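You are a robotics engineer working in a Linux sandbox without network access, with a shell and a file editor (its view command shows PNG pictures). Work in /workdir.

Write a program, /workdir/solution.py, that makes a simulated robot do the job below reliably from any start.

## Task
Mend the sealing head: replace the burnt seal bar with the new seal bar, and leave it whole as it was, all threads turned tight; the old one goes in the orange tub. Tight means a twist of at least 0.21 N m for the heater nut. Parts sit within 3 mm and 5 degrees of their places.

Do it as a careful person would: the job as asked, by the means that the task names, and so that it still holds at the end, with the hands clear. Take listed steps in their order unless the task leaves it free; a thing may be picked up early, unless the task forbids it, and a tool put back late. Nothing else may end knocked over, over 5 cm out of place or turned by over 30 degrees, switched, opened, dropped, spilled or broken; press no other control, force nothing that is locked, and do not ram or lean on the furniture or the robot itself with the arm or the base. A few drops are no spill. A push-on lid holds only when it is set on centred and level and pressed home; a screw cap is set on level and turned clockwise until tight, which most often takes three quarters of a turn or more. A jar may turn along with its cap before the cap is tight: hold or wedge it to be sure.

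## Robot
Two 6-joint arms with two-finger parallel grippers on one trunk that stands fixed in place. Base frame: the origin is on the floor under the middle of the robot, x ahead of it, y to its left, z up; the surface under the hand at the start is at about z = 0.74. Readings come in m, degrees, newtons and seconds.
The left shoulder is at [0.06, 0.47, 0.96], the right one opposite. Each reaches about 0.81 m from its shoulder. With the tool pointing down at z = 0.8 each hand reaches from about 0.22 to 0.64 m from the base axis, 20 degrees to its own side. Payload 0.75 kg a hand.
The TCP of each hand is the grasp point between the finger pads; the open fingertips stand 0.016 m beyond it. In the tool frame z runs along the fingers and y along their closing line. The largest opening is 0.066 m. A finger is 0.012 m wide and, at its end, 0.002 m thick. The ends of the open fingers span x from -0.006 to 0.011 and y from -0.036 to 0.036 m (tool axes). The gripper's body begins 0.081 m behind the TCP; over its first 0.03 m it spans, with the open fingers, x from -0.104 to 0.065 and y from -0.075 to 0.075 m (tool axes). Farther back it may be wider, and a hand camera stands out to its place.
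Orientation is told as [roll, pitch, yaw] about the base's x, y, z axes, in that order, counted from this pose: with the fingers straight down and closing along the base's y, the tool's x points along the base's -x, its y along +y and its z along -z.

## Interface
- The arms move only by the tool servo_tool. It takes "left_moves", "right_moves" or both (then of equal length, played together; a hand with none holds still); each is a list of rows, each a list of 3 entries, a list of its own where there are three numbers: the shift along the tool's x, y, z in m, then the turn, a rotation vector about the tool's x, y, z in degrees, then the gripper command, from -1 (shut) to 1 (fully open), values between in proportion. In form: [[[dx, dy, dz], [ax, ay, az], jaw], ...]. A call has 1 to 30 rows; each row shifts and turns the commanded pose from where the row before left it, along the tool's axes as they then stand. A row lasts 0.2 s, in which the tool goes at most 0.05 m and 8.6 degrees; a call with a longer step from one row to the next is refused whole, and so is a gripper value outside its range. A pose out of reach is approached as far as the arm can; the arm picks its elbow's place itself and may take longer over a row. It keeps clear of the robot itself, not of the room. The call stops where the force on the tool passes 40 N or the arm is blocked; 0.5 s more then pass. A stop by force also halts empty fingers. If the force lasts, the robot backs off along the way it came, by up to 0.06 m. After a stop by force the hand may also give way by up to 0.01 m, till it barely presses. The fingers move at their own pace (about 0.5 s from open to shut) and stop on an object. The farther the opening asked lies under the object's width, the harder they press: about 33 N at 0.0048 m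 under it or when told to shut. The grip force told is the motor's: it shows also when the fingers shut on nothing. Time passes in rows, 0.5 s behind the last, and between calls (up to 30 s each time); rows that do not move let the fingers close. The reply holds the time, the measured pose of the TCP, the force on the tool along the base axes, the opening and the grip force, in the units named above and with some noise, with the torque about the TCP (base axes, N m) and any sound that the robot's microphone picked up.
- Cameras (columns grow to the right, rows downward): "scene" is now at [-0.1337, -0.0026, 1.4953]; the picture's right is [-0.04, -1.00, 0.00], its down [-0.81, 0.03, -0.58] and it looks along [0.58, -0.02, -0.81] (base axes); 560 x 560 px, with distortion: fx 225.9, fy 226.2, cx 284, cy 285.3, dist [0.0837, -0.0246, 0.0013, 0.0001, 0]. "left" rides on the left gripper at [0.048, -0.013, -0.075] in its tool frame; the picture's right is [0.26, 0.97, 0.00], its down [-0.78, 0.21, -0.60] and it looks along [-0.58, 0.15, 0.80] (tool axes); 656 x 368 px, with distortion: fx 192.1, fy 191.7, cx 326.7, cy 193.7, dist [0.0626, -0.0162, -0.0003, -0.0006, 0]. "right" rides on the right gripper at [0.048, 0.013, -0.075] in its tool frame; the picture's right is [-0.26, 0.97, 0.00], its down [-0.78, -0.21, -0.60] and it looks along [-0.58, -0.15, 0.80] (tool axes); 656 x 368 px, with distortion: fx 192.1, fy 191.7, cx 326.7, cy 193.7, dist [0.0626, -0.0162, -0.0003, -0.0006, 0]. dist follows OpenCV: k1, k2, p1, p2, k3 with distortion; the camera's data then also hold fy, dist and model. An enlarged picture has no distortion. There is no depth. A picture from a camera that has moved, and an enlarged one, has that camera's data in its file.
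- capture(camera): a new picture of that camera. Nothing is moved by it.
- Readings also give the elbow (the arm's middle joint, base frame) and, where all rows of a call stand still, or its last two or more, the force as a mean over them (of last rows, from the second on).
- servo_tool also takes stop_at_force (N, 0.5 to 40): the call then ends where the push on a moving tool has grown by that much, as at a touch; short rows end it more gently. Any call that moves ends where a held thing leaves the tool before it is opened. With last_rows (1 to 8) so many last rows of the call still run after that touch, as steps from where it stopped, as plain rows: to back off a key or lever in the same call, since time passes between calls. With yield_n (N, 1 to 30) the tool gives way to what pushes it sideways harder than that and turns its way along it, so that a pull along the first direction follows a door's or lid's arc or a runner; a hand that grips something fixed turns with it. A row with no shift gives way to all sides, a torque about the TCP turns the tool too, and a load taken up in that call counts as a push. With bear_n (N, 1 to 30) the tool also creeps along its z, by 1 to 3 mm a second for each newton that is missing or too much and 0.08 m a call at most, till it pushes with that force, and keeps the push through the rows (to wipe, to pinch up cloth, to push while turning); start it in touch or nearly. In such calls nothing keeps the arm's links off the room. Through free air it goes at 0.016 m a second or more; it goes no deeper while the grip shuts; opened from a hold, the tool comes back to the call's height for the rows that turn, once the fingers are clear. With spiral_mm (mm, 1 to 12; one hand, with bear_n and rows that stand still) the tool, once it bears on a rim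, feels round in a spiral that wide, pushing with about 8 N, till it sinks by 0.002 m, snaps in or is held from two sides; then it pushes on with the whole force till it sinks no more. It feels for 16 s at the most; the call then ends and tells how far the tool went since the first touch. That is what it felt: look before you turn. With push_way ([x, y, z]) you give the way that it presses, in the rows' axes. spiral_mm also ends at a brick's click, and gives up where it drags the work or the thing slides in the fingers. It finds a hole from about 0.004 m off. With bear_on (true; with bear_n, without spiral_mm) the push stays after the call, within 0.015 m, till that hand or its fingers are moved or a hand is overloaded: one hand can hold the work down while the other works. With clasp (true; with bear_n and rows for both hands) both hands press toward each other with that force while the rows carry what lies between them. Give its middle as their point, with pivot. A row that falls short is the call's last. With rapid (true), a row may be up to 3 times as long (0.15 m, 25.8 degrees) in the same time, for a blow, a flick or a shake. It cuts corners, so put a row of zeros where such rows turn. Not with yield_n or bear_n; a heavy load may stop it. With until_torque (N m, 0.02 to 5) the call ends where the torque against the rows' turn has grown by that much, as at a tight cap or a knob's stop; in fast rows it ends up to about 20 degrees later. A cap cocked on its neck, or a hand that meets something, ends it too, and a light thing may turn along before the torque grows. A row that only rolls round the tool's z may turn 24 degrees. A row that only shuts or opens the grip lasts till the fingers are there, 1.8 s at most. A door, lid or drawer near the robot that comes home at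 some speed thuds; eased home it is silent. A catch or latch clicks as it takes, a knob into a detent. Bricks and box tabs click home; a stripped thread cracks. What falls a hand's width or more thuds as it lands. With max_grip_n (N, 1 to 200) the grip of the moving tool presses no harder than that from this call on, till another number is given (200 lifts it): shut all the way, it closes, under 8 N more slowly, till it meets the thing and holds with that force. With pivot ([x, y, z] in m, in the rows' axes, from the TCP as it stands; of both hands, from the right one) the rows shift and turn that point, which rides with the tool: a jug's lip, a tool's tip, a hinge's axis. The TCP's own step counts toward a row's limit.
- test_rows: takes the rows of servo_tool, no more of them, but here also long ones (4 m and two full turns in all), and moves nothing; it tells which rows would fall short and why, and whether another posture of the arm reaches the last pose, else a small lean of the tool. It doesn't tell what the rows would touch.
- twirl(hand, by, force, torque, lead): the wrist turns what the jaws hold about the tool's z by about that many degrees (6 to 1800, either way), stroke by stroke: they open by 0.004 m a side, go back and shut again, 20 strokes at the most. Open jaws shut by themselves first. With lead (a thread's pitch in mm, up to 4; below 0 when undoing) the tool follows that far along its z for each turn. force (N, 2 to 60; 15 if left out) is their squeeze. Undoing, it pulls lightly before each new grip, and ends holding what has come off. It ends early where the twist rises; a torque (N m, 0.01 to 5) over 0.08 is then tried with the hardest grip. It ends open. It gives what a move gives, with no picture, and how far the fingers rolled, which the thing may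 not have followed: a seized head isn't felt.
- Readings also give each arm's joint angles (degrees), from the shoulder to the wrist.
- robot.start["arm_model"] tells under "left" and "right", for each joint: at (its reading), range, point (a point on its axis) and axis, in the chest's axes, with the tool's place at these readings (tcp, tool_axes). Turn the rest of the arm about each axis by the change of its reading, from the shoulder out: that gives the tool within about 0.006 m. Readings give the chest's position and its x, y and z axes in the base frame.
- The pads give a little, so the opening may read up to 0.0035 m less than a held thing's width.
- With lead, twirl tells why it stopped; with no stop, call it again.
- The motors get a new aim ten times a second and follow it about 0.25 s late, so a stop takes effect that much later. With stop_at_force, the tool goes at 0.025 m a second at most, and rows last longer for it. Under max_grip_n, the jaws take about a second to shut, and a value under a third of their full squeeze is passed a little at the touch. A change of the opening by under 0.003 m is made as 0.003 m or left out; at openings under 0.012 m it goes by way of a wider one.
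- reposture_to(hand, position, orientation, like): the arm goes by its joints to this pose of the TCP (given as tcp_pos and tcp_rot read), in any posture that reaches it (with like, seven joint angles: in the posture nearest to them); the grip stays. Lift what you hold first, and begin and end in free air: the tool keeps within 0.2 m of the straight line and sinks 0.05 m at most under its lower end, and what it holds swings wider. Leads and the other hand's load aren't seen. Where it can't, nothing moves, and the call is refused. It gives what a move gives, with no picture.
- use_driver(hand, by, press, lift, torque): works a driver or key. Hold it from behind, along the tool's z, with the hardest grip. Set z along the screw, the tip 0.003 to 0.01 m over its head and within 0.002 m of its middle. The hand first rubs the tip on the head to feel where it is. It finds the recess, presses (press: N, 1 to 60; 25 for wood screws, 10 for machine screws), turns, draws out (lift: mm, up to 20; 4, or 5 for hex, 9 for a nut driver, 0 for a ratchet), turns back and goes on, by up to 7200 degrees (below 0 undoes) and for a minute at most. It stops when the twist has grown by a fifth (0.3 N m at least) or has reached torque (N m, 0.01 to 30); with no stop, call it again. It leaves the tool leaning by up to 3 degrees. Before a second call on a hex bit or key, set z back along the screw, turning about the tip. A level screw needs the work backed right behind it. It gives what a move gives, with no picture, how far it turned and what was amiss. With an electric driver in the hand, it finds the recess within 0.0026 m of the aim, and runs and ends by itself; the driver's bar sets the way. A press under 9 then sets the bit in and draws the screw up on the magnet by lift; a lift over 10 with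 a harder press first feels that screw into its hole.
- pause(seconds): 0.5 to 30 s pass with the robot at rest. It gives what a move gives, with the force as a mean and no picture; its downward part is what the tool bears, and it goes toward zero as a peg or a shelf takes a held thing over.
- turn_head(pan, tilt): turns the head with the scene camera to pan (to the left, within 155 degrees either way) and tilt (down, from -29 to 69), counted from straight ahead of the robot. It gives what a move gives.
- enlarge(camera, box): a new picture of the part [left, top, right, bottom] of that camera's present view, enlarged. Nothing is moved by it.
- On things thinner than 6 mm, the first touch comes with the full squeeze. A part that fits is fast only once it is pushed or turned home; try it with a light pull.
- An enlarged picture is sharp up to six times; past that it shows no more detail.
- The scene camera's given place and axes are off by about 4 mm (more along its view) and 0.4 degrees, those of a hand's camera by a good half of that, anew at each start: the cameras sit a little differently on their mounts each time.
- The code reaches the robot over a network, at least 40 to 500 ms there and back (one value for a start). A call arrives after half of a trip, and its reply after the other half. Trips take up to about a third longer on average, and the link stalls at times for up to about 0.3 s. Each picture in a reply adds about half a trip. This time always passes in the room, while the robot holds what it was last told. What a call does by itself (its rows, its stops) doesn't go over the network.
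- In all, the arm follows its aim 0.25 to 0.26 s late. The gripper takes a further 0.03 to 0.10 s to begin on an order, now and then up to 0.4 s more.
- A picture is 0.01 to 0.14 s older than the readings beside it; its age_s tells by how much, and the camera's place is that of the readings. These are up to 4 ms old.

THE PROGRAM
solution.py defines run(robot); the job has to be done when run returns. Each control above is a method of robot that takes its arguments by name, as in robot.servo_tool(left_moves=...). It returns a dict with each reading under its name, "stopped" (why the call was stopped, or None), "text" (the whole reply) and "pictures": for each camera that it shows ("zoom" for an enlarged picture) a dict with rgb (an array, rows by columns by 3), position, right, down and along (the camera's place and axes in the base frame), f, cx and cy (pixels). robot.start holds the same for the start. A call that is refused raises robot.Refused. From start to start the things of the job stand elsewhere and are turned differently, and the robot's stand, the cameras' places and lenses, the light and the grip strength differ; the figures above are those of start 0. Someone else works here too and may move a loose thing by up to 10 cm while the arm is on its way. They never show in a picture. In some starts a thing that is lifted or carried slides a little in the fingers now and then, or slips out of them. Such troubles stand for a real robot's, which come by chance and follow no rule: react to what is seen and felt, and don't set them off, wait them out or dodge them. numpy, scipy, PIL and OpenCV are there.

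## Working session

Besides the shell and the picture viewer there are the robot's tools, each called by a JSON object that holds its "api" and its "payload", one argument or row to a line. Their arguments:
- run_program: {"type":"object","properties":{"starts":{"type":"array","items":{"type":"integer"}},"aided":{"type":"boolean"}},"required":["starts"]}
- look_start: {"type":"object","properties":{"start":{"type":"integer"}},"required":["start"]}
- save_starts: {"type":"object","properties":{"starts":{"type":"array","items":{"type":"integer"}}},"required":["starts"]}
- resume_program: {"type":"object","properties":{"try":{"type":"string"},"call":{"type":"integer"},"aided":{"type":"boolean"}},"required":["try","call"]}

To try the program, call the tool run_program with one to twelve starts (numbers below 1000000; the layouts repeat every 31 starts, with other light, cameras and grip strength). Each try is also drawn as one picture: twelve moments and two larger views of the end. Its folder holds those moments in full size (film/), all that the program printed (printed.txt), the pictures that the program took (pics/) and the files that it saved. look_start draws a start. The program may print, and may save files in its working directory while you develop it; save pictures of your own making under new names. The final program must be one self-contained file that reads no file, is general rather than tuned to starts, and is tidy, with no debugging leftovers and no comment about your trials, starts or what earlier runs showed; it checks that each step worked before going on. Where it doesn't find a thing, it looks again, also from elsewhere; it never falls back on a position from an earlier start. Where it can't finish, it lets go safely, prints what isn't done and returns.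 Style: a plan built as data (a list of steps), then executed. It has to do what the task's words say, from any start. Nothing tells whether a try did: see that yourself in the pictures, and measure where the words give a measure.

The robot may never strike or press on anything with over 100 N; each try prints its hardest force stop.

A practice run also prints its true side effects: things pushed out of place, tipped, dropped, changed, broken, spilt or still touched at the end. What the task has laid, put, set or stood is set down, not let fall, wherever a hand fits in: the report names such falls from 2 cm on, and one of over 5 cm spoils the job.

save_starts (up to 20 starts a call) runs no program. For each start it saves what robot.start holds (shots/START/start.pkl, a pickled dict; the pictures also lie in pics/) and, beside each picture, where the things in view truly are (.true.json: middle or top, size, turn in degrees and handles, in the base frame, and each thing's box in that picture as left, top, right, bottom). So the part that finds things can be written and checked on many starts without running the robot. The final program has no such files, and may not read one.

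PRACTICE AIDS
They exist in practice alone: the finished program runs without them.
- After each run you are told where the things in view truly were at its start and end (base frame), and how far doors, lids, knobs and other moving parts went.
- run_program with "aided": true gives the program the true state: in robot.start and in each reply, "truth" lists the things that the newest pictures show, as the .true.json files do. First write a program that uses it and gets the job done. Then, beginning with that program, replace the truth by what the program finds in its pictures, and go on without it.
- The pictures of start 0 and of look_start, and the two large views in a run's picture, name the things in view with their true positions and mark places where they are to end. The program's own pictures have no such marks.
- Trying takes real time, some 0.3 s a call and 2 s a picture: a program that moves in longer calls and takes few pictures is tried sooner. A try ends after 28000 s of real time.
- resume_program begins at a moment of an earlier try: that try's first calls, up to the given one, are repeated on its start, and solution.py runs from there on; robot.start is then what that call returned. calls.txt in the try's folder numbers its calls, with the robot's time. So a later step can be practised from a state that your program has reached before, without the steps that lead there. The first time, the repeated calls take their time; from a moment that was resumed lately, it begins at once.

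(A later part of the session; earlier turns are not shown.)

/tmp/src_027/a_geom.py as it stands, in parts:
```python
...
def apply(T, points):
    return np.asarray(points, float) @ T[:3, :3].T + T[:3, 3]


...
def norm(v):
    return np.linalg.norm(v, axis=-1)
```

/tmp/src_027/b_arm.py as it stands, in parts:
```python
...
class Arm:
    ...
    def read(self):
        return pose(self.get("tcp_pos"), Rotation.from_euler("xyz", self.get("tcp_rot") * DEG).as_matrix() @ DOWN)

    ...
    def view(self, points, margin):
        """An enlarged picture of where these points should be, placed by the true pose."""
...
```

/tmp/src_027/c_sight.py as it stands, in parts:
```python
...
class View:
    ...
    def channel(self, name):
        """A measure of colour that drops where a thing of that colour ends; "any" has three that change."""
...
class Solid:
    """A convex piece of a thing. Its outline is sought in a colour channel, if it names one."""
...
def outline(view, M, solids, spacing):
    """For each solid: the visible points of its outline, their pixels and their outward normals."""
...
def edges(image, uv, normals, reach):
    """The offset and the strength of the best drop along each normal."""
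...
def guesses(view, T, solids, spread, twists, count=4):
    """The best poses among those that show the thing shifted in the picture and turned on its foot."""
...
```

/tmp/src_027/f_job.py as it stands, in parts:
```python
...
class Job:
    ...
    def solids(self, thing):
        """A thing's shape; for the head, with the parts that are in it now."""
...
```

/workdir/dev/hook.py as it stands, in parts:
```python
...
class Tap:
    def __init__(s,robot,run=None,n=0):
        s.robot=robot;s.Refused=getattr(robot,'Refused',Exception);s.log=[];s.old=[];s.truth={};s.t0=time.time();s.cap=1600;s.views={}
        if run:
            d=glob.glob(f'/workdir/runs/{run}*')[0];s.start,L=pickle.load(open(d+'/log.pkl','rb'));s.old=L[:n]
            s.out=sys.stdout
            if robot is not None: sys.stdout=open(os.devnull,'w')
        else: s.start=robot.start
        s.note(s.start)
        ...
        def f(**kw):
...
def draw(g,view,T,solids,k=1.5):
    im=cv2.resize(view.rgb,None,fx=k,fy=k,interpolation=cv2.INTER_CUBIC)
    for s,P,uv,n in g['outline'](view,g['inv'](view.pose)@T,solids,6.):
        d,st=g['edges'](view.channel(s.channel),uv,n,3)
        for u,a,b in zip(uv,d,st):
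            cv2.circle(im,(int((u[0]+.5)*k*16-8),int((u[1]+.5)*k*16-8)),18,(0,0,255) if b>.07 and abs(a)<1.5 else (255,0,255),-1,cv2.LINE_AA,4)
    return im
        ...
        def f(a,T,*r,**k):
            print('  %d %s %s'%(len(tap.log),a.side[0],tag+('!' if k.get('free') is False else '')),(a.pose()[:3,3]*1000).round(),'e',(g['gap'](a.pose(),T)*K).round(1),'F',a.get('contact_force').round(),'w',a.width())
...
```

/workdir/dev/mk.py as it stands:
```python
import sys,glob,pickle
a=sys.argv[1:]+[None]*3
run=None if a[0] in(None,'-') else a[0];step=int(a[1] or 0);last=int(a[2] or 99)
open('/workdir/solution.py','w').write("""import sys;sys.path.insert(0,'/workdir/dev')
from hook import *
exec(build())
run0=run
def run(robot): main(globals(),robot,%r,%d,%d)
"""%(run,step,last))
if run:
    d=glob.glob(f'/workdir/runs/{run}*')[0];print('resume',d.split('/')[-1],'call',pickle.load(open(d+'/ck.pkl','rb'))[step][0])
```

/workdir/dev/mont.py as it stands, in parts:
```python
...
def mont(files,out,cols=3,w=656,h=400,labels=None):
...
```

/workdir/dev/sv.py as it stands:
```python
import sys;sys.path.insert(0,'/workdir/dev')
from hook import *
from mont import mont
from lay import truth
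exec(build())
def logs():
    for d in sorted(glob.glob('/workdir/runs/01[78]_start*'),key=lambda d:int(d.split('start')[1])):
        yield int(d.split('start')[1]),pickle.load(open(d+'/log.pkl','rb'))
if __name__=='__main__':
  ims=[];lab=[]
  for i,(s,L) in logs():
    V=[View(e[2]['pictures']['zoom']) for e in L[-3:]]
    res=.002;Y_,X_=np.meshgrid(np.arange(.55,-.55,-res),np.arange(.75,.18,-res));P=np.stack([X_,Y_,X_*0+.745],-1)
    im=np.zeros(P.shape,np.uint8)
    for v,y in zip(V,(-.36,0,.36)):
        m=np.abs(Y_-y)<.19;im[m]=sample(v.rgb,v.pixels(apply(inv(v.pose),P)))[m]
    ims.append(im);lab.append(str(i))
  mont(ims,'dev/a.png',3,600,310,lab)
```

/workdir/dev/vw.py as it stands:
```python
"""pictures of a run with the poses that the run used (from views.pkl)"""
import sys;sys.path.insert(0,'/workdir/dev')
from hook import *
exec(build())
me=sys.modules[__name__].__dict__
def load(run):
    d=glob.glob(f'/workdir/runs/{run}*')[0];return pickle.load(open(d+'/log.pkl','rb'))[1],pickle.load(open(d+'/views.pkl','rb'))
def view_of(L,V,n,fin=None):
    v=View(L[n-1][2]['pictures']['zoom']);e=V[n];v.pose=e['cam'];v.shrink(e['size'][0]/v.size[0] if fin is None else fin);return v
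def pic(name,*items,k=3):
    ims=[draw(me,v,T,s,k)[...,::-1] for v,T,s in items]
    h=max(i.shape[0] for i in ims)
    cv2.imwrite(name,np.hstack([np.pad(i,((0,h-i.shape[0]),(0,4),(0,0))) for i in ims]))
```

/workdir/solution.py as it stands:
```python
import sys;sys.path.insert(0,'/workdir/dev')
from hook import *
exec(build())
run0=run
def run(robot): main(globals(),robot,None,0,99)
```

```bash
cd /workdir; grep -n -B14 -A3 "trouble" runs/028_start2/trace.txt | head -40 | cut -c1-170; echo ------; awk '/step 3 call/,/step 4 call/' runs/028_start1/trace.txt | head -75 | cut -c1-170
```

```text
3-  1 l mv [282. 438. 951.] e [ 2.  -1.7  0.9 -0.1 -0.1 -0.2] F [ 6. -1.  2.] w 0.066
4-  3 r mv [ 281. -438.  951.] e [ 1.4  2.1  1.4  0.3 -0.2  0.6] F [5. 2. 2.] w 0.066
5-clear the workplace
6- [step 1 call 4 t 5.0]
7-  7 locate new bar 1.12 [432. 371. 740.]
8-draw the head between the arms
9- [step 2 call 7 t 5.0]
10-  8 l mv [499. 123. 890.] e [-0.5  3.3 -2.   0.5  0.2  0.1] F [-12.   9.  -2.] w 0.039
11-  9 see head 0.78 [ 4.6 12.7 -1.8] [ 1.5 -1.3  1.5]
12-  10 l mv [496. 120. 842.] e [-0.3 -2.   0.4  0.   0.2 -0.4] F [ 3. -2.  2.] w 0.039
13-  11 see head 0.73 [0.2 0.  0.4] [-0.   0.1  0. ]
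14-  12 l mv [498. 123. 805.] e [ 1.   0.9  0.4 -0.1  0.   0.1] F [ 3. -3.  3.] w 0.039
15-  16 l st [496. 122. 805.] e [-0.3  0.   0.3  0.3  0.1  0.4] F [-6.  5.  1.] w 0.039
16-  22 l mv [393. -14. 812.] e [ -1.7   3.5 -49.8   0.    0.    0. ] F [ 3. -5.  0.] w 0.0398
17:  trouble: the left arm does not reach there
18-  22 l mv [393. -14. 812.] e [ -2.    4.1 -58.2   0.    0.    0. ] F [ 3. -5.  0.] w 0.0398
19:  trouble: the left arm does not reach there
20-  22 l mv [393. -14. 812.] e [ -2.    4.1 -58.2   0.    0.    0. ] F [ 3. -5.  0.] w 0.0398
21:  trouble: the left arm does not reach there
22-  22 l mv [393. -14. 812.] e [ -2.    4.1 -58.2   0.    0.    0. ] F [ 3. -5.  0.] w 0.0398
23:  trouble: the left arm does not reach there
24-  22 l mv [393. -14. 812.] e [ -2.    4.1 -58.2   0.    0.    0. ] F [ 3. -5.  0.] w 0.0398
25:  trouble: the left arm does not reach there
26-  22 l mv [393. -14. 812.] e [ -2.    4.1 -58.2   0.    0.    0. ] F [ 3. -5.  0.] w 0.0398
27:  trouble: the left arm does not reach there
28-  22 l mv [393. -14. 812.] e [ -2.    4.1 -58.2   0.    0.    0. ] F [ 3. -5.  0.] w 0.0398
29:  trouble: the left arm does not reach there
30-  22 l mv [393. -14. 812.] e [ -2.    4.1 -58.2   0.    0.    0. ] F [ 3. -5.  0.] w 0.0398
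31:  trouble: the left arm does not reach there
32-Not done: draw the head between the arms; undo the left nut; take off the left nut; undo the right nut; take off the right nut; lift off the heater block; put the burn
------
 [step 3 call 25 t 31.1]
  26 l mv [349.  39. 891.] e [ 1.1  0.8 -3.2  0.   0.1  0.4] F [  7. -10.  -0.] w 0.0395
  27 see head 0.79 [ 0.5 -1.3 -0.2] [-0.  -0.3  0.4]
  28 l mv [346.  38. 855.] e [ 0.1  0.2  0.2  0.2  0.1 -0.1] F [ 2. -2.  3.] w 0.0395
  29 see head 0.78 [ 0.8  0.7 -0.1] [ 0.1 -0.2  0.2]
  30 l mv [345.  38. 825.] e [-1.4 -0.2  0.6  0.1  0.1  0.1] F [ 2. -2.  3.] w 0.0395
  34 l st [346.  38. 825.] e [ 0.1  0.6  0.4  0.   0.  -0.1] F [-6.  9. -0.] w 0.0395
  37 see head 0.66 [ 2.  -1.7 -3.9] [-0.9  0.1 -0.1]
  38 seat left nut rise 0.0 0.18 [ 0.3  0.6 -1.5] [-0.  0.  0.]
      in hand [ 2.8  3.3 28.9]
  trouble: the left nut does not show in its place
  39 l mv [348.  41. 871.] e [-0.2  0.   1.  -0.  -0.1 -0.8] F [-0.  1. -5.] w 0.0395
  40 l mv [280. 438. 948.] e [-0.3 -1.6 -2.4 -0.3  0.  -0.3] F [ 6. -1.  0.] w 0.0395
  44 l mv [351.  40. 896.] e [ 1.9  2.3  1.7 -0.3 -0.4 -0.1] F [-6.  9. -2.] w 0.0395
  45 see head 0.80 [-2.5  2.1  3.7] [ 0.6 -0.2 -0.1]
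  46 l mv [345.  38. 855.] e [-1.9 -1.   0.5  0.1 -0.1 -0.2] F [ 2. -1.  3.] w 0.0395
  47 see head 0.81 [0.3 0.5 0.1] [ 0.3 -0.   0.3]
  48 l mv [346.  39. 824.] e [ 0.6  0.7 -0.5 -0.3 -0.2  0.1] F [-0.  1.  3.] w 0.0395
  48 l st [346.  39. 824.] e [ 0.6  0.7 -0.5 -0.3 -0.2  0.1] F [-0.  1.  3.] w 0.0395
  51 see head 0.64 [-3.6  0.5  0.7] [-0.4 -0.2 -0.2]
  52 seat left nut rise 0.0 0.76 [-0.5  0.7  0.3] [-0.  -0.1 -0. ]
      in hand [-3.5 -0.3 21.7]
  54 l st [344.  44. 825.] e [-0.6 -0.3  0.9 -0.2 -0.2  0.1] F [ 6. -9. -2.] w 0.0395
  56 l roll [346.4  45.5 826.8] q6 159 F [0. 1. 8.] Tz -0.06 w 0.0282 
  59 see head 0.63 [-0.4 -0.1  0.2] [-0.   0.1  0.1]
  60 seat left nut rise 1.3 0.67 [-0.4  0.5 -0.1] [-0.  -0.1  0. ]
      in hand [-1.4  2.3 25.5]
  63 l st [344.  45. 825.] e [-1.2  0.9 -0.6 -0.3 -0.2  0.2] F [ 2. -1. -0.] w 0.0382
  65 l roll [345.3  48.6 825.1] q6 159 F [ 2. -0.  8.] Tz -0.09 w 0.0282 
  68 see head 0.60 [ 2.4 -4.  -8.4] [-1.1 -0.1 -0.2]
  69 seat left nut rise 2.3 0.17 [ 1.  -1.  -0.6] [0.1 0.1 0. ]
      in hand [ 7.2 10.7 30.2]
  trouble: the left nut does not show in its place
  70 l mv [345.  49. 869.] e [ 0.2 -0.4 -0.7 -0.1 -0.  -0.4] F [-1.  1. -4.] w 0.0382
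  71 l mv [277. 439. 948.] e [-3.1 -0.5 -1.6 -0.2  0.3 -0.3] F [ 6. -1. -0.] w 0.0382
  75 l mv [345.  39. 895.] e [ 0.3  0.6 -0.5  0.2 -0.1  0. ] F [-4.  9. -1.] w 0.0382
  76 see head 0.71 [-5.9  2.8  5. ] [0.6 0.3 0. ]
  77 l mv [343.  41. 856.] e [ 0.6  0.1  0.3  0.2 -0.   0.3] F [ 1. -2.  3.] w 0.0382
  78 see head 0.79 [0.3 0.8 0.2] [0.1 0.3 0. ]
  79 l mv [343.  39. 825.] e [-0.7 -0.2 -0.5 -0.1  0.1 -0.3] F [ 1. -3.  3.] w 0.0382
  79 l st [343.  39. 825.] e [-0.7 -0.2 -0.5 -0.1  0.1 -0.3] F [ 1. -3.  3.] w 0.0382
  82 see head 0.68 [-3.4  0.4  0.5] [-1.  -0.3 -0.7]
  83 seat left nut rise 2.3 0.69 [-0.9 -0.1  0.4] [ 0.  -0.2 -0. ]
      in hand [-4.3 -3.4 22.5]
  85 l st [343.  47. 826.] e [-0.8 -0.1  0.1 -0.5  0.1  0.1] F [ 6. -9. -1.] w 0.0382
  87 l roll [345.7  48.2 826.9] q6 156 F [-3.  7.  0.] Tz -0.02 w 0.0282 
  90 see head 0.57 [-0.4 -0.3 -0.3] [-0.6  0.  -0.1]
  91 seat left nut rise 3.6 0.74 [-1.  -0.7  0.4] [ 0.1 -0.2 -0. ]
      in hand [-1.8  1.9 24. ]
  94 l st [346.  48. 829.] e [ 0.6 -0.2  2.  -0.3  0.   0.1] F [-4.  6. -2.] w 0.0382
  96 l roll [347.3  48.1 830.1] q6 156 F [-1.  1.  2.] Tz -0.04 w 0.0282 
  99 see head 0.58 [ 2.8 -3.8 -7.2] [-0.4  2.  -0.6]
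  100 seat left nut rise 4.9 0.76 [-0.9 -0.8  0.4] [ 0.1 -0.1 -0. ]
      in hand [-1.8  1.9 25.3]
  103 l st [344.  48. 826.] e [-1.4 -0.3 -1.5 -0.3 -0.   0.3] F [-4.  5. -2.] w 0.0382
  105 l roll [346.5  51.6 826.4] q6 156 F [-2.  5.  3.] Tz -0.02 w 0.0282 
  108 see head 0.63 [-1.5  0.   0.1] [-0.1  0.  -0. ]
  109 seat left nut rise 6.2 0.72 [-0.7 -0.7  0.5] [ 0.1 -0.1 -0. ]
      in hand [ 0.1  2.2 19.5]
  111 l st [346.  51. 828.] e [ 0.3  0.5 -0.2  0.3  0.  -0.1] F [-2.  4. -1.] w 0.0382
  113 l roll [347.   50.9 829. ] q6 157 F [ 2. -2.  6.] Tz -0.06 w 0.0282 
  116 see head 0.61 [-0.5  0.   0. ] [ 0.   0.1 -0.1]
  117 seat left nut rise 7.0 0.80 [-0.8 -0.6  0.6] [ 0.1 -0.1  0. ]
      in hand [-1.   2.  20.4]
  120 l st [345.  50. 828.] e [-0.7 -0.6 -0.6 -0.1  0.1 -0.2] F [-1.  1. -1.] w 0.0382
  122 l roll [346.9  51.  829.1] q6 157 F [ 2. -1.  6.] Tz -0.06 w 0.0282 
  125 see head 0.61 [-0.1 -0.1  0.1] [-0.  0.  0.]
  126 seat left nut rise 7.0 0.72 [-0.6 -0.8  1.4] [ 0.1 -0.1  0. ]
      in hand [-1.2  2.1 20.6]
  129 l st [345.  50. 829.] e [-0.5  0.5  0.   0.  -0.   0.1] F [ 1. -2.  0.] w 0.0382
  131 l roll [346.7  51.6 828.9] q6 156 F [-1.  3.  4.] Tz -0.03 w 0.028 
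  134 see head 0.83 [0.1 1.7 0.6] [ 0.3  0.5 -0.1]
  135 seat left nut rise 7.0 0.75 [-0.6 -0.8  0.4] [ 0.1 -0.1  0. ]
      in hand [ 1.7  1.1 20.4]
  136 l mv [347.  51. 852.] e [-1.1  0.1 -1.1 -0.2  0.  -0. ] F [ 1. -3. -3.] w 0.0381
```

```bash
cd /workdir && awk '/step 7 call/,/Not done/' runs/028_start1/trace.txt | cut -c1-170; grep -h -A1 "twist angle" runs/028_start17/trace.txt runs/028_start28/trace.txt; tail -22 runs/028_start28/trace.txt | head -14
```

```text
 [step 7 call 269 t 363.0]
  270 r mv [ 348. -201.  869.] e [-1.4 -0.8 -0.6 -0.3  0.2 -0. ] F [-1. -1. -5.] w 0.0382
  271 r mv [ 280. -437.  946.] e [-0.1  2.6 -4.1  0.2  0.2  0.3] F [ 5.  1. -0.] w 0.0382
  275 r mv [386. -13. 897.] e [-3.  -2.2  7.3 -0.3 -0.1 -0.8] F [ -9. -11.  -2.] w 0.0382
  276 see head 0.72 [ 2.1 -3.   0.4] [-0.5 -0.7 -0.5]
  277 r mv [389.  -9. 842.] e [ 0.4 -0.   2.  -0.   0.3  0.4] F [2. 3. 2.] w 0.0382
  278 see head 0.68 [0.7 0.1 0.1] [-0.1 -0.4 -0.2]
  279 r mv [390. -10. 802.] e [ 1.5 -1.4 -0.6  0.   0.1 -0.5] F [2. 3. 3.] w 0.0382
  280 r st [389.  -9. 801.] e [ 0.1 -0.2 -2.   0.1  0.1  0.1] F [ 0. -1.  1.] w 0.0382
  282 r mv! [388.  -7. 813.] e [-1.2  1.3 -4.  -0.5  0.3  0.1] F [ 1. -0. -7.] w 0.0294
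  283 r mv [387.  -7. 852.] e [-0.5  0.4 -2.5 -0.2  0.1  0.2] F [-1.  0. -7.] w 0.0294
  284 load 0.78 [ 0.5  0.9 -0.6] [ 0.   0.7 -0.1]
      held [ 0.5  0.9 18.5] tilt 0.7
  285 r mv [ 361. -315.  849.] e [ 0.1  2.  -2.5  0.3  0.1 -0.1] F [ 7.  4. -5.] w 0.0294
  286 load 0.80 [-1.   0.8  0.7] [ 0.  -0.1  0. ]
      held [-0.6  1.7 19.1] tilt 0.6
  287 r mv! [ 361. -317.  759.] e [ 1.  -1.1  3.4  0.1  0.4 -0.4] F [-8. -5. 24.] w 0.0298
  290 r mv [ 365. -315.  796.] e [ 1.8  0.1  1.8  0.2 -0.3 -0.1] F [-1. -1. -4.] w 0.0395
  291 see heater block 0.81 [ 2.5 -3.3  2.1] [-2.  -2.   0.2]
put the burnt bar in the tub
 [step 8 call 291 t 395.4]
  292 r mv [ 365. -317.  870.] e [ 0.2 -1.7 -0.  -0.1 -0.2 -0.2] F [-0.  0. -4.] w 0.0395
  293 r mv [ 281. -440.  947.] e [ 0.8 -0.5 -3.3  0.5  0.  -0.5] F [ 6.  1. -0.] w 0.0395
  297 r mv [ 352. -274.  890.] e [ 3.5 -1.   0.4 -0.1  0.1 -0.3] F [-6. -4. -1.] w 0.0334
  298 see head 0.12 [ 8.6  0.5 -2.5] [-0.1  0.9  1.3]
  trouble: the head is not where it was
  299 r mv [ 278. -439.  947.] e [-1.8  0.8 -2.6 -0.   0.1  0.5] F [ 6.  1. -0.] w 0.0334
  303 r mv [ 348. -275.  890.] e [-0.6 -2.4 -0.3 -0.2 -0.  -0.3] F [-6. -4. -0.] w 0.0334
  304 see head 0.11 [10.6  3.2 -0.5] [0.1 0.2 5. ]
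  trouble: the head is not where it was
  305 r mv [ 280. -441.  950.] e [-0.3 -0.7  0.4  0.2 -0.   0.1] F [7. 1. 1.] w 0.0334
  309 r mv [ 347. -272.  890.] e [-1.2  0.2  0.3 -0.2 -0.1  0. ] F [-5. -5. -1.] w 0.0334
  310 see head 0.13 [ 7.9  0.7 -4. ] [1.4 0.2 0.8]
  trouble: the head is not where it was
  311 r mv [ 280. -437.  950.] e [ 0.5  3.3  0.2  0.1 -0.2  0.3] F [ 7.  1. -1.] w 0.0334
  314 r mv [ 280. -437.  950.] e [  26.4 -728.1   80.1  -19.3   32.2  -59.6] F [ 7.  1. -1.] w 0.0334
  trouble: the right arm does not reach there
Not done: put the burnt bar in the tub; lay in the new bar; set the heater block back; set the right nut on its stud; run the right nut down; set the left nut on its stud
      twist angle 312
      felt 4 0 3 4 6 6 9 0 1 5 4 8 7 8 12 18 26 | grip 33.6 []
--
      twist angle 348
      felt 6 8 4 3 3 4 4 2 4 2 3 5 4 5 21 30 38 26 33 28 29 36 39 | grip 33.1 []
--
      twist angle 62
      felt 20 15 23 27 25 35 40 39 | grip 32.5 []
--
      twist angle 32
      felt 30 32 43 | grip 33.0 []
--
      twist angle 292
      felt 3 5 6 7 5 5 7 8 8 -1 1 8 1 14 24 27 | grip 32.6 []
--
      twist angle 278
      felt 0 3 2 5 7 5 4 4 5 -1 2 10 29 29 37 41 | grip 32.5 []
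--
      twist angle 74
      felt 16 14 20 20 21 26 29 30 42 37 | grip 33.5 []
--
      twist angle 38
      felt 32 34 30 46 | grip 33.2 []
  767 see head 0.76 [-1.9  6.9  0.6] [ 0.7  0.5 -0.6]
  768 r mv [381.  -6. 843.] e [-1.3  1.9  1.  -0.1  0.5  0.3] F [1. 2. 3.] w 0.0383
  769 see head 0.81 [-0.2 -1.6  0.4] [ 0.1 -0.5  0.1]
  770 r mv [381.  -4. 804.] e [-0.3  0.6 -0.7  0.2  0.  -0.2] F [1. 2. 2.] w 0.0383
  770 r st [381.  -4. 804.] e [-0.3  0.6 -0.7  0.2  0.  -0.2] F [1. 2. 2.] w 0.0383
  776 r mv [ 529. -109.  813.] e [ -1.9  -0.9 -50.    0.    0.    0. ] F [-9. -7.  1.] w 0.0396
  trouble: the right arm does not reach there
  776 r mv [ 529. -109.  813.] e [ -2.1  -1.  -57.3   0.    0.    0. ] F [-9. -7.  1.] w 0.0396
  trouble: the right arm does not reach there
  776 r mv [ 529. -109.  813.] e [ -2.1  -1.  -57.3   0.    0.    0. ] F [-9. -7.  1.] w 0.0396
  trouble: the right arm does not reach there
  776 r mv [ 529. -109.  813.] e [ -2.1  -1.  -57.3   0.    0.    0. ] F [-9. -7.  1.] w 0.0396
  trouble: the right arm does not reach there
  776 r mv [ 529. -109.  813.] e [ -2.1  -1.  -57.3   0.    0.    0. ] F [-9. -7.  1.] w 0.0396
```

```bash
cd /workdir && cat dev/lay.py dev/sv2.py | head -70; cat dev/mont.py; cd runs/028_start1; python3 ../../dev/mont.py /tmp/m.png 3 520 400 v037.jpg v068.jpg v099.jpg v051.jpg v059.jpg v090.jpg
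```

```text
import json,numpy as np
def truth(i):
    d={}
    for c in('scene','left','right'):
        for t in json.load(open(f'/workdir/shots/{i}/pics/000_{c}.true.json'))['things']:
            if 'centre' in t: d.setdefault(t['name'],t)
    return d
if __name__=='__main__':
  import pickle
  for i in range(31):
    d=truth(i);s=pickle.load(open(f'/workdir/shots/{i}/start.pkl','rb'))
    S={h:np.array(s['arm_model'][h]['point'][1])[:2]+s['chest position'][:2] for h in('left','right')}
    D=lambda p,h:np.linalg.norm(np.array(p[:2])-S[h])
    c=d['head carrier'];a=np.radians(c['yaw']);n=[np.array(c['centre'][:2])+k*.054*np.array([np.cos(a),np.sin(a)]) for k in(-1,1)]
    b=d.get('new seal bar');t=d.get('orange tub');l=d.get('leaflet');k=d.get('repair kit board')
    f=lambda t:'%5.2f %5.2f %4d'%(*t['centre'][:2],t['yaw']) if t else '-'
    print('%2d'%i,'H',f(c),'L %.2f %.2f R %.2f %.2f'%(*[D(p,h) for h in S for p in n],),'| bar',f(b),b and 'z%.3f t%d L%.2f R%.2f'%(b['centre'][2],b['tilt'],D(b['centre'],'left'),D(b['centre'],'right')),'| tub',f(t),t and 'R%.2f'%D(t['centre'],'right'),'| lf',f(l),'| kit',f(k),S['left'].round(3))
from sv import *
for i,(s,L) in logs():
    t0=time.time();S=Survey([View(e[2]['pictures']['zoom']) for e in L[-3:]]);T=truth(i);th=make_things()
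    head=CARRIER+placed(BLOCK,level(0,0,.042),True)+[s for k in(-1,1) for s in placed(NUT,level(k*STUD_X,0,.06))]
    out=[];oth=[]
    for n,k in(('head carrier','head'),('orange tub','tub'),('new seal bar','new bar'),('','left nut'),('','burnt bar'),('','heater block')):
        t=th[k];t.rating=0;sol=head if k=='head' else t.solids;P=S.find(t,sol,oth if t.alone else ());oth+=[apply(P,corners_of(sol))] if n else [];per=360/t.repeats
        if n in T and P is not None: out.append('%.2f %s %4.0f'%(S.rating,((P[:2,3]-T[n]['centre'][:2])*1000).round(0),(yaw_of(P)/DEG-T[n]['yaw']+per/2)%per-per/2))
        else: out.append('%.2f'%S.rating)
    print(i,' | '.join(out),'%.1fs'%(time.time()-t0))
import sys
from PIL import Image,ImageDraw
def mont(files,out,cols=3,w=656,h=400,labels=None):
    rows=(len(files)+cols-1)//cols
    W=Image.new('RGB',(cols*w,rows*h))
    for i,f in enumerate(files):
        im=Image.open(f) if isinstance(f,str) else Image.fromarray(f)
        k=min(w/im.width,h/im.height);im=im.resize((int(im.width*k),int(im.height*k)),Image.LANCZOS)
        W.paste(im,((i%cols)*w,(i//cols)*h))
        lab=labels[i] if labels else (f.split('/')[-1] if isinstance(f,str) else str(i))
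        ImageDraw.Draw(W).text(((i%cols)*w+3,(i//cols)*h+3),lab,fill=(255,255,0))
    W.save(out)
if __name__=='__main__':
    mont(sys.argv[5:],sys.argv[1],int(sys.argv[2]),int(sys.argv[3]),int(sys.argv[4]))
```

View /tmp/m.png

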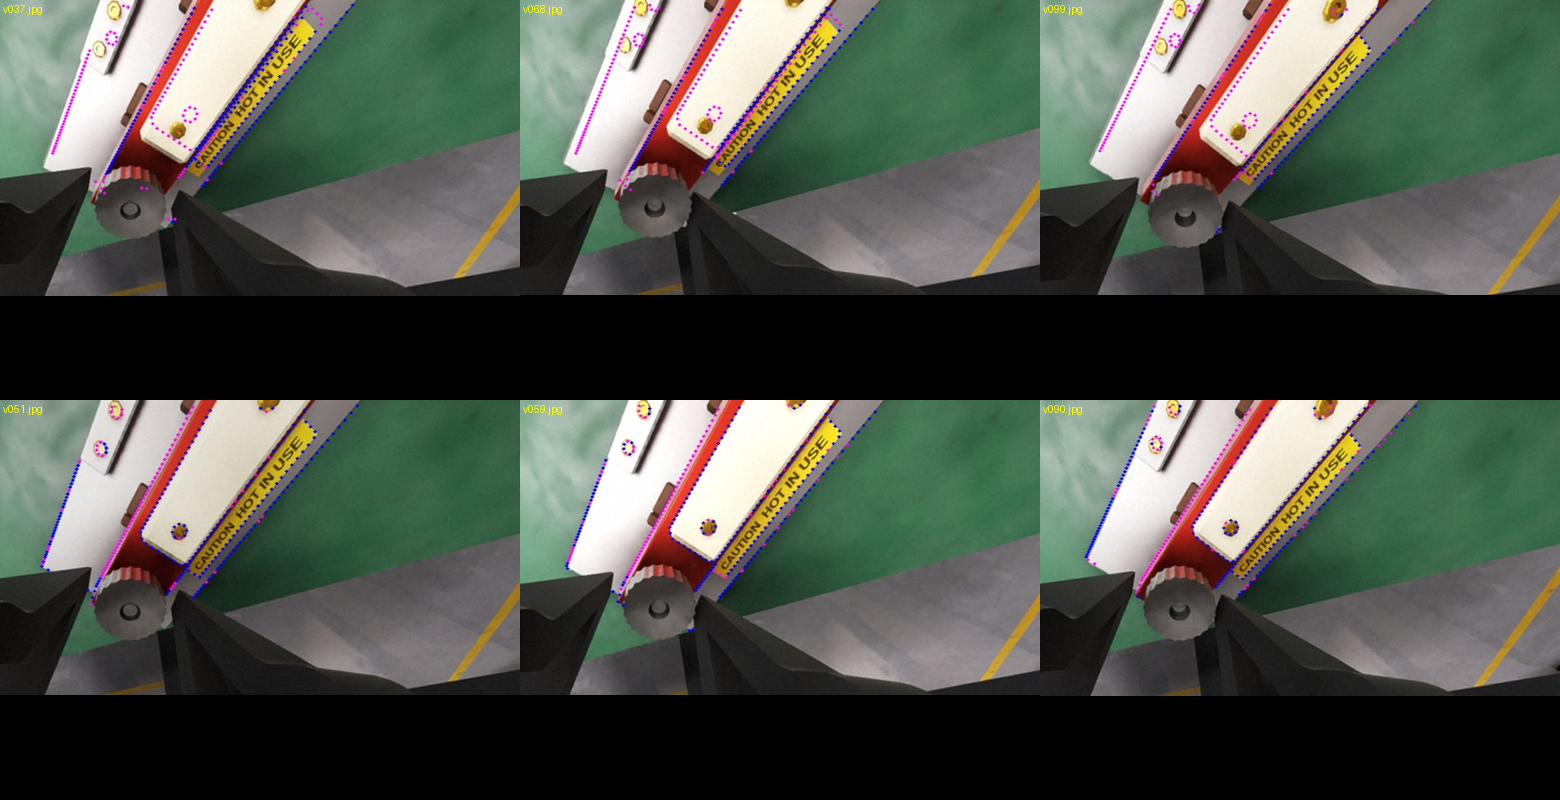

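```bash
cd /workdir && cat > dev/sc1.py <<'E'
"""collect local optima for recorded head views"""
from vw import *
import multiprocessing as mp
def detail(view,T,solids):
    M=inv(view.pose)@T;out=[]
    for s,P,uv,n in outline(view,M,solids,5.):
        d,st=edges(view.channel(s.channel),uv,n,3)
        out.append((solids.index(s),s.weight,n.astype(np.float32),np.clip((st-.06)/.12,0,1)*(abs(d)<1.5),np.ptp(s.points,axis=0).max()))
    return out
def job(run):
    L,V=load(run);res=[];rng=np.random.default_rng(0)
    for n,e in V.items():
        if e['tag']!='see head' or 'pictures' not in L[n-1][2]: continue
        v=view_of(L,V,n);S=[Solid(*s) for s in e['solids']];T=e['T']
        c=[]
        for sl,sp,tw in (([.02,.02,.006,2*DEG,2*DEG,10*DEG],WIDE,SMALL_TWISTS),([.03,.03,.015,6*DEG,6*DEG,15*DEG],WIDE,2*SMALL_TWISTS)):
            for st in [T,e['R']]+guesses(v,T,S,sp,tw,5):
                R,sc=fit(v,T,S,sl,start=st)
                if sc>0.25: c.append((R,sc,detail(v,R,S)))
        res.append((run,n,T,e['R'],e['sc'],c))
    return res
if __name__=='__main__':
    cv2.setNumThreads(1)
    with mp.Pool(2) as p: R=sum(p.map(job,sys.argv[1:],1),[])
    pickle.dump(R,open('/tmp/sc1.pkl','wb'));print(len(R))
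E
cd dev && time OMP_NUM_THREADS=1 python3 sc1.py 028_start17 028_start28 028_start1/ 027 2>&1 | tail -3; python3 lay.py | cut -c1-150
```

```text
    raise self._value
NotADirectoryError: [Errno 20] Not a directory: '/workdir/runs/028_start1/v168.jpg/log.pkl'
 0 H  0.44  0.09 -135 L 0.55 0.55 R 0.73 0.62 | bar  0.37  0.33   -7 z0.758 t0 L0.34 R0.86 | tub  0.47 -0.19  -61 R0.49 | lf  0.72  0.08  -84 | kit  0
 1 H  0.40  0.03  -50 L 0.50 0.61 R 0.62 0.59 | bar  0.34  0.33  146 z0.754 t26 L0.31 R0.85 | tub  0.46 -0.21  -94 R0.48 | lf - | kit - [0.06 0.47]
 2 H  0.50  0.13  -20 L 0.51 0.61 R 0.73 0.76 | bar  0.43  0.38   81 z0.758 t0 L0.38 R0.93 | tub  0.45 -0.19 -102 R0.48 | lf - | kit  0.46  0.42 -100 
 3 H  0.38  0.09  -38 L 0.44 0.55 R 0.65 0.64 | bar  0.40  0.29 -113 z0.758 t0 L0.38 R0.83 | tub  0.39 -0.21  -94 R0.42 | lf  0.70  0.06  -78 | kit  0
 4 H  0.38  0.04 -114 L 0.51 0.56 R 0.65 0.55 | bar  0.29  0.31   39 z0.758 t0 L0.28 R0.81 | tub  0.40 -0.24  -87 R0.41 | lf  0.68  0.05  -95 | kit  0
 5 H  0.33 -0.09 -105 L 0.59 0.67 R 0.52 0.42 | bar  0.46  0.20  -35 z0.758 t0 L0.48 R0.78 | tub  0.34 -0.30 -101 R0.33 | lf  0.69  0.06  -90 | kit  0
 6 H  0.45 -0.09 -100 L 0.64 0.72 R 0.59 0.50 | bar  0.31  0.14 -101 z0.756 t11 L0.42 R0.66 | tub  0.41 -0.32  -66 R0.38 | lf  0.72  0.00  -98 | kit  
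 7 H  0.39 -0.02  -82 L 0.54 0.64 R 0.60 0.52 | bar  0.47  0.21   62 z0.758 t0 L0.49 R0.79 | tub  0.45 -0.34  -96 R0.41 | lf - | kit  0.49  0.30  -86 
 8 H  0.35 -0.04  -70 L 0.54 0.64 R 0.55 0.49 | bar  0.36  0.27  -49 z0.758 t0 L0.36 R0.80 | tub  0.42 -0.30  -55 R0.40 | lf  0.72 -0.03  -88 | kit  0
 9 H  0.41 -0.07  -40 L 0.59 0.69 R 0.54 0.54 | bar  0.45  0.12   24 z0.750 t0 L0.52 R0.71 | tub  0.35 -0.32  -67 R0.33 | lf - | kit  0.34  0.31  -88 
10 H  0.48  0.06  -90 L 0.55 0.63 R 0.72 0.64 | bar  0.34  0.37 -130 z0.758 t0 L0.30 R0.89 | tub  0.48 -0.23  -99 R0.48 | lf - | kit  0.44  0.38  -95 
11 H  0.52  0.13  -53 L 0.52 0.62 R 0.77 0.74 | bar  0.38  0.20   60 z0.750 t0 L0.42 R0.74 | tub  0.45 -0.23 -113 R0.46 | lf - | kit  0.46  0.39  -93 
12 H  0.47  0.07  -70 L 0.52 0.62 R 0.71 0.65 | bar  0.33  0.23  -39 z0.750 t0 L0.36 R0.75 | tub  0.47 -0.24 -108 R0.47 | lf - | kit  0.51  0.33  -90 
13 H  0.38 -0.02  -96 L 0.54 0.63 R 0.60 0.50 | bar  0.48  0.22    2 z0.758 t0 L0.49 R0.80 | tub  0.41 -0.32  -94 R0.39 | lf - | kit  0.44  0.28  -80 
14 H  0.44 -0.10 -121 L 0.66 0.71 R 0.58 0.48 | bar  0.44  0.16  -51 z0.758 t0 L0.49 R0.74 | tub  0.39 -0.32 -116 R0.36 | lf  0.66  0.00  -86 | kit  0
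15 H  0.34 -0.02  -90 L 0.52 0.62 R 0.58 0.49 | bar  0.33  0.24   30 z0.758 t0 L0.36 R0.76 | tub  0.43 -0.29  -56 R0.41 | lf - | kit  0.43  0.32  -88 
16 H  0.45  0.04  -59 L 0.52 0.63 R 0.67 0.63 | bar  0.31  0.20  144 z0.750 t0 L0.37 R0.71 | tub  0.39 -0.22 -114 R0.42 | lf - | kit  0.44  0.45  -82 
17 H  0.35 -0.09  -57 L 0.57 0.68 R 0.50 0.46 | bar  0.54  0.02  175 z0.750 t0 L0.66 R0.68 | tub  0.47 -0.32 -111 R0.44 | lf  0.74 -0.03  -97 | kit  0
18 H  0.43 -0.08 -122 L 0.64 0.68 R 0.60 0.49 | bar  0.31  0.22 -110 z0.758 t0 L0.35 R0.73 | tub  0.42 -0.32  -62 R0.39 | lf  0.74 -0.06  -75 | kit  0
19 H  0.40 -0.08  -72 L 0.60 0.70 R 0.54 0.49 | bar  0.52  0.10    4 z0.750 t0 L0.59 R0.73 | tub  0.39 -0.33  -68 R0.36 | lf  0.69 -0.05  -94 | kit  0
20 H  0.33  0.10 -113 L 0.44 0.49 R 0.68 0.58 | bar  0.34  0.30  -87 z0.758 t0 L0.32 R0.82 | tub  0.36 -0.22  -90 R0.39 | lf  0.67  0.09  -91 | kit  0
21 H  0.38 -0.12 -158 L 0.68 0.67 R 0.52 0.43 | bar  0.30  0.24   43 z0.758 t0 L0.33 R0.75 | tub  0.44 -0.32  -80 R0.41 | lf  0.72 -0.04  -98 | kit  0
22 H  0.47  0.11 -101 L 0.52 0.57 R 0.76 0.67 | bar  0.32  0.45 -143 z0.758 t0 L0.26 R0.96 | tub  0.41 -0.16  -72 R0.47 | lf - | kit  0.38  0.42  -94 
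23 H  0.43 -0.12  -83 L 0.65 0.75 R 0.54 0.48 | bar  0.46  0.20   10 z0.758 t0 L0.48 R0.78 | tub  0.47 -0.31  -94 R0.44 | lf - | kit  0.50  0.30  -96 
24 H  0.36 -0.06 -116 L 0.58 0.64 R 0.56 0.46 | bar  0.42  0.20   20 z0.758 t0 L0.45 R0.77 | tub  0.36 -0.30  -83 R0.35 | lf  0.69  0.00  -92 | kit  0
25 H  0.42 -0.08  -77 L 0.61 0.71 R 0.56 0.50 | bar  0.36  0.18 -144 z0.757 t15 L0.41 R0.72 | tub  0.47 -0.28  -80 R0.45 | lf - | kit  0.50  0.30  -92
26 H  0.38 -0.00 -115 L 0.54 0.60 R 0.62 0.51 | bar  0.50  0.11  114 z0.750 t0 L0.57 R0.73 | tub  0.34 -0.25  -64 R0.36 | lf  0.68  0.03  -82 | kit  0
27 H  0.45  0.06  -71 L 0.52 0.61 R 0.69 0.63 | bar  0.62  0.10 -148 z0.750 t0 L0.67 R0.80 | tub  0.51 -0.22 -106 R0.52 | lf - | kit - [0.06 0.47]
28 H  0.52 -0.12 -128 L 0.74 0.77 R 0.62 0.52 | bar  0.56  0.13   34 z0.750 t0 L0.61 R0.78 | tub  0.45 -0.33  -90 R0.42 | lf  0.74 -0.01  -90 | kit  0
29 H  0.46  0.08 -156 L 0.58 0.54 R 0.73 0.63 | bar  0.61  0.18   37 z0.756 t13 L0.62 R0.85 | tub  0.53 -0.28  -91 R0.50 | lf - | kit - [0.06 0.47]
30 H  0.40 -0.11 -115 L 0.64 0.70 R 0.55 0.45 | bar  0.43  0.09 -101 z0.750 t0 L0.53 R0.67 | tub  0.38 -0.30  -90 R0.36 | lf  0.67 -0.04  -73 | kit  0
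real	1m37.940s
user	2m45.581s
sys	0m1.401s
```

```bash
cd /workdir && sed -i "s#d=glob.glob(f'/workdir/runs/{run}\*')\[0\];return#d=sorted(glob.glob(f'/workdir/runs/{run}*'))[0];return#" dev/vw.py && sed -i "s#glob.glob(f'/workdir/runs/{run}\*')\[0\]#sorted(glob.glob(f'/workdir/runs/{run}*'))[0]#" dev/hook.py dev/mk.py && cd dev && time OMP_NUM_THREADS=1 python3 sc1.py 028_start17 028_start28 028_start1 027 2>&1 | tail -3; cat sv.py | head -20
```

```text
276
import sys;sys.path.insert(0,'/workdir/dev')
from hook import *
from mont import mont
from lay import truth
exec(build())
def logs():
    for d in sorted(glob.glob('/workdir/runs/01[78]_start*'),key=lambda d:int(d.split('start')[1])):
        yield int(d.split('start')[1]),pickle.load(open(d+'/log.pkl','rb'))
if __name__=='__main__':
  ims=[];lab=[]
  for i,(s,L) in logs():
    V=[View(e[2]['pictures']['zoom']) for e in L[-3:]]
    res=.002;Y_,X_=np.meshgrid(np.arange(.55,-.55,-res),np.arange(.75,.18,-res));P=np.stack([X_,Y_,X_*0+.745],-1)
    im=np.zeros(P.shape,np.uint8)
    for v,y in zip(V,(-.36,0,.36)):
        m=np.abs(Y_-y)<.19;im[m]=sample(v.rgb,v.pixels(apply(inv(v.pose),P)))[m]
    ims.append(im);lab.append(str(i))
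  mont(ims,'dev/a.png',3,600,310,lab)
real	1m41.383s
user	3m17.372s
sys	0m1.465s
```

```bash
cd /workdir/dev && cat > sc2.py <<'E'
from vw import *
R=pickle.load(open('/tmp/sc1.pkl','rb'))
def plain(D): return sum(w*t.sum() for i,w,n,t,z in D)/max(15,sum(w*len(t) for i,w,n,t,z in D))
def grouped(D,p,bins,floor=0):
    a=b=0
    for i,w,n,t,z in D:
        k=np.round(np.arctan2(n[:,1],n[:,0])/(2*np.pi/bins)).astype(int)%bins
        for j in np.unique(k):
            m=k==j;u=max(w,floor)*m.sum()**p;a+=u*t[m].mean();b+=u
    return a/max(b,1e-9)
def cond(D):
    N=np.vstack([n for i,w,n,t,z in D]);W=np.concatenate([np.full(len(t),w) for i,w,n,t,z in D]);t=np.concatenate([t for i,w,n,t,z in D])
    A=(N*(W*t)[:,None]).T@N;B=(N*W[:,None]).T@N+1e-6*np.eye(2)
    return np.linalg.eigvals(np.linalg.solve(B,A)).real.min()
variants={'plain':plain,'solid.5':lambda D:grouped(D,.5,1),'solid0':lambda D:grouped(D,0,1),'side.5':lambda D:grouped(D,.5,8),'side0':lambda D:grouped(D,0,8),'side.5f':lambda D:grouped(D,.5,8,.4),'cond':cond}
rows=[]
for run,n,T,Rr,sc,c in R:
    if not c: continue
    S={k:np.array([f(D) for _,_,D in c]) for k,f in variants.items()}
    ref=c[int(np.argmax(S['side0']+S['side.5']+S['solid0']))][0]
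    pts=np.array([[-.054,0,.06],[.054,0,.06]])
    d=np.array([norm(apply(P,pts)-apply(ref,pts)).min() for P,_,_ in c])
    good=d<.0025
    if S['side.5'].max()<.3: continue
    rows.append((run,n,{k:(s[good].max(),s[~good].max() if (~good).any() else 0) for k,s in S.items()},norm(apply(Rr,pts)-apply(ref,pts)).min()))
for k in variants:
    a=np.array([r[2][k] for r in rows]);m=a[:,0]-a[:,1]
    print('%-8s true min %.2f p5 %.2f med %.2f | false max %.2f p95 %.2f | margin'%(k,a[:,0].min(),*np.percentile(a[:,0],[5,50]),a[:,1].max(),np.percentile(a[:,1],95)),np.sort(m)[:10].round(2))
print([(r[0][-2:],r[1],round(r[3]*1000,1)) for r in rows if r[3]>.0015])
print([(r[0][-2:],r[1],np.round(r[2]['side.5'],2).tolist()) for r in rows if r[2]['side.5'][0]-r[2]['side.5'][1]<.1])
E
python3 sc2.py
```

```text
plain    true min 0.52 p5 0.57 med 0.73 | false max 0.86 p95 0.78 | margin [-0.13 -0.12 -0.12 -0.11 -0.11 -0.09 -0.07 -0.07 -0.06 -0.06]
solid.5  true min 0.44 p5 0.55 med 0.72 | false max 0.77 p95 0.67 | margin [-0.02 -0.02 -0.01  0.02  0.02  0.02  0.03  0.03  0.03  0.04]
solid0   true min 0.34 p5 0.46 med 0.69 | false max 0.69 p95 0.55 | margin [-0.03  0.01  0.03  0.04  0.04  0.04  0.05  0.05  0.06  0.06]
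side.5   true min 0.35 p5 0.50 med 0.71 | false max 0.67 p95 0.58 | margin [0.02 0.02 0.03 0.03 0.04 0.04 0.05 0.05 0.09 0.1 ]
side0    true min 0.17 p5 0.40 med 0.70 | false max 0.68 p95 0.44 | margin [-0.07  0.02  0.03  0.07  0.07  0.08  0.08  0.08  0.1   0.1 ]
side.5f  true min 0.36 p5 0.52 med 0.71 | false max 0.66 p95 0.57 | margin [0.02 0.02 0.03 0.03 0.04 0.04 0.06 0.06 0.08 0.1 ]
cond     true min 0.13 p5 0.49 med 0.67 | false max 0.60 p95 0.40 | margin [-0.13 -0.04 -0.03  0.01  0.04  0.05  0.09  0.09  0.09  0.11]
[('17', 34, np.float64(8.0)), ('17', 43, np.float64(8.9)), ('17', 52, np.float64(7.7)), ('17', 97, np.float64(9.3)), ('17', 701, np.float64(12.6)), ('28', 198, np.float64(7.9)), ('28', 442, np.float64(6.2)), ('28', 459, np.float64(22.2)), ('28', 467, np.float64(3.6)), ('28', 475, np.float64(13.7)), ('28', 483, np.float64(3.2)), ('28', 493, np.float64(7.4)), ('28', 719, np.float64(1.7)), ('28', 725, np.float64(11.6)), ('28', 733, np.float64(2.1)), ('28', 745, np.float64(6.4)), ('t1', 37, np.float64(7.9)), ('t1', 68, np.float64(9.5)), ('t1', 99, np.float64(7.9))]
[('17', 60, [0.35, 0.31]), ('17', 67, [0.36, 0.32]), ('17', 551, [0.65, 0.55]), ('17', 574, [0.62, 0.6]), ('17', 602, [0.62, 0.56]), ('28', 366, [0.58, 0.5]), ('28', 450, [0.43, 0.41]), ('28', 459, [0.47, 0.45]), ('28', 501, [0.43, 0.41]), ('28', 733, [0.71, 0.66])]
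```

```bash
cd /workdir/dev && cat > sc3.py <<'E'
exec(open('sc2.py').read().split('rows=[]')[0])
from mont import mont
ims=[];lab=[];cache={}
for run,n,T,Rr,sc,c in R:
    if (run[-2:],n) in [('17',60),('17',67),('17',574),('28',450),('28',459),('28',501)]:
        if run not in cache: cache[run]=load(run)
        L,V=cache[run];v=view_of(L,V,n);S=[Solid(*s) for s in V[n]['solids']]
        P=max(c,key=lambda x:grouped(x[2],.5,8))[0]
        ims.append(draw(me,v,P,S,1.2));lab.append(run+' %d'%n)
mont(ims,'/tmp/m.png',3,640,400,lab)
E
python3 sc3.py
```

```text
(no output)
```

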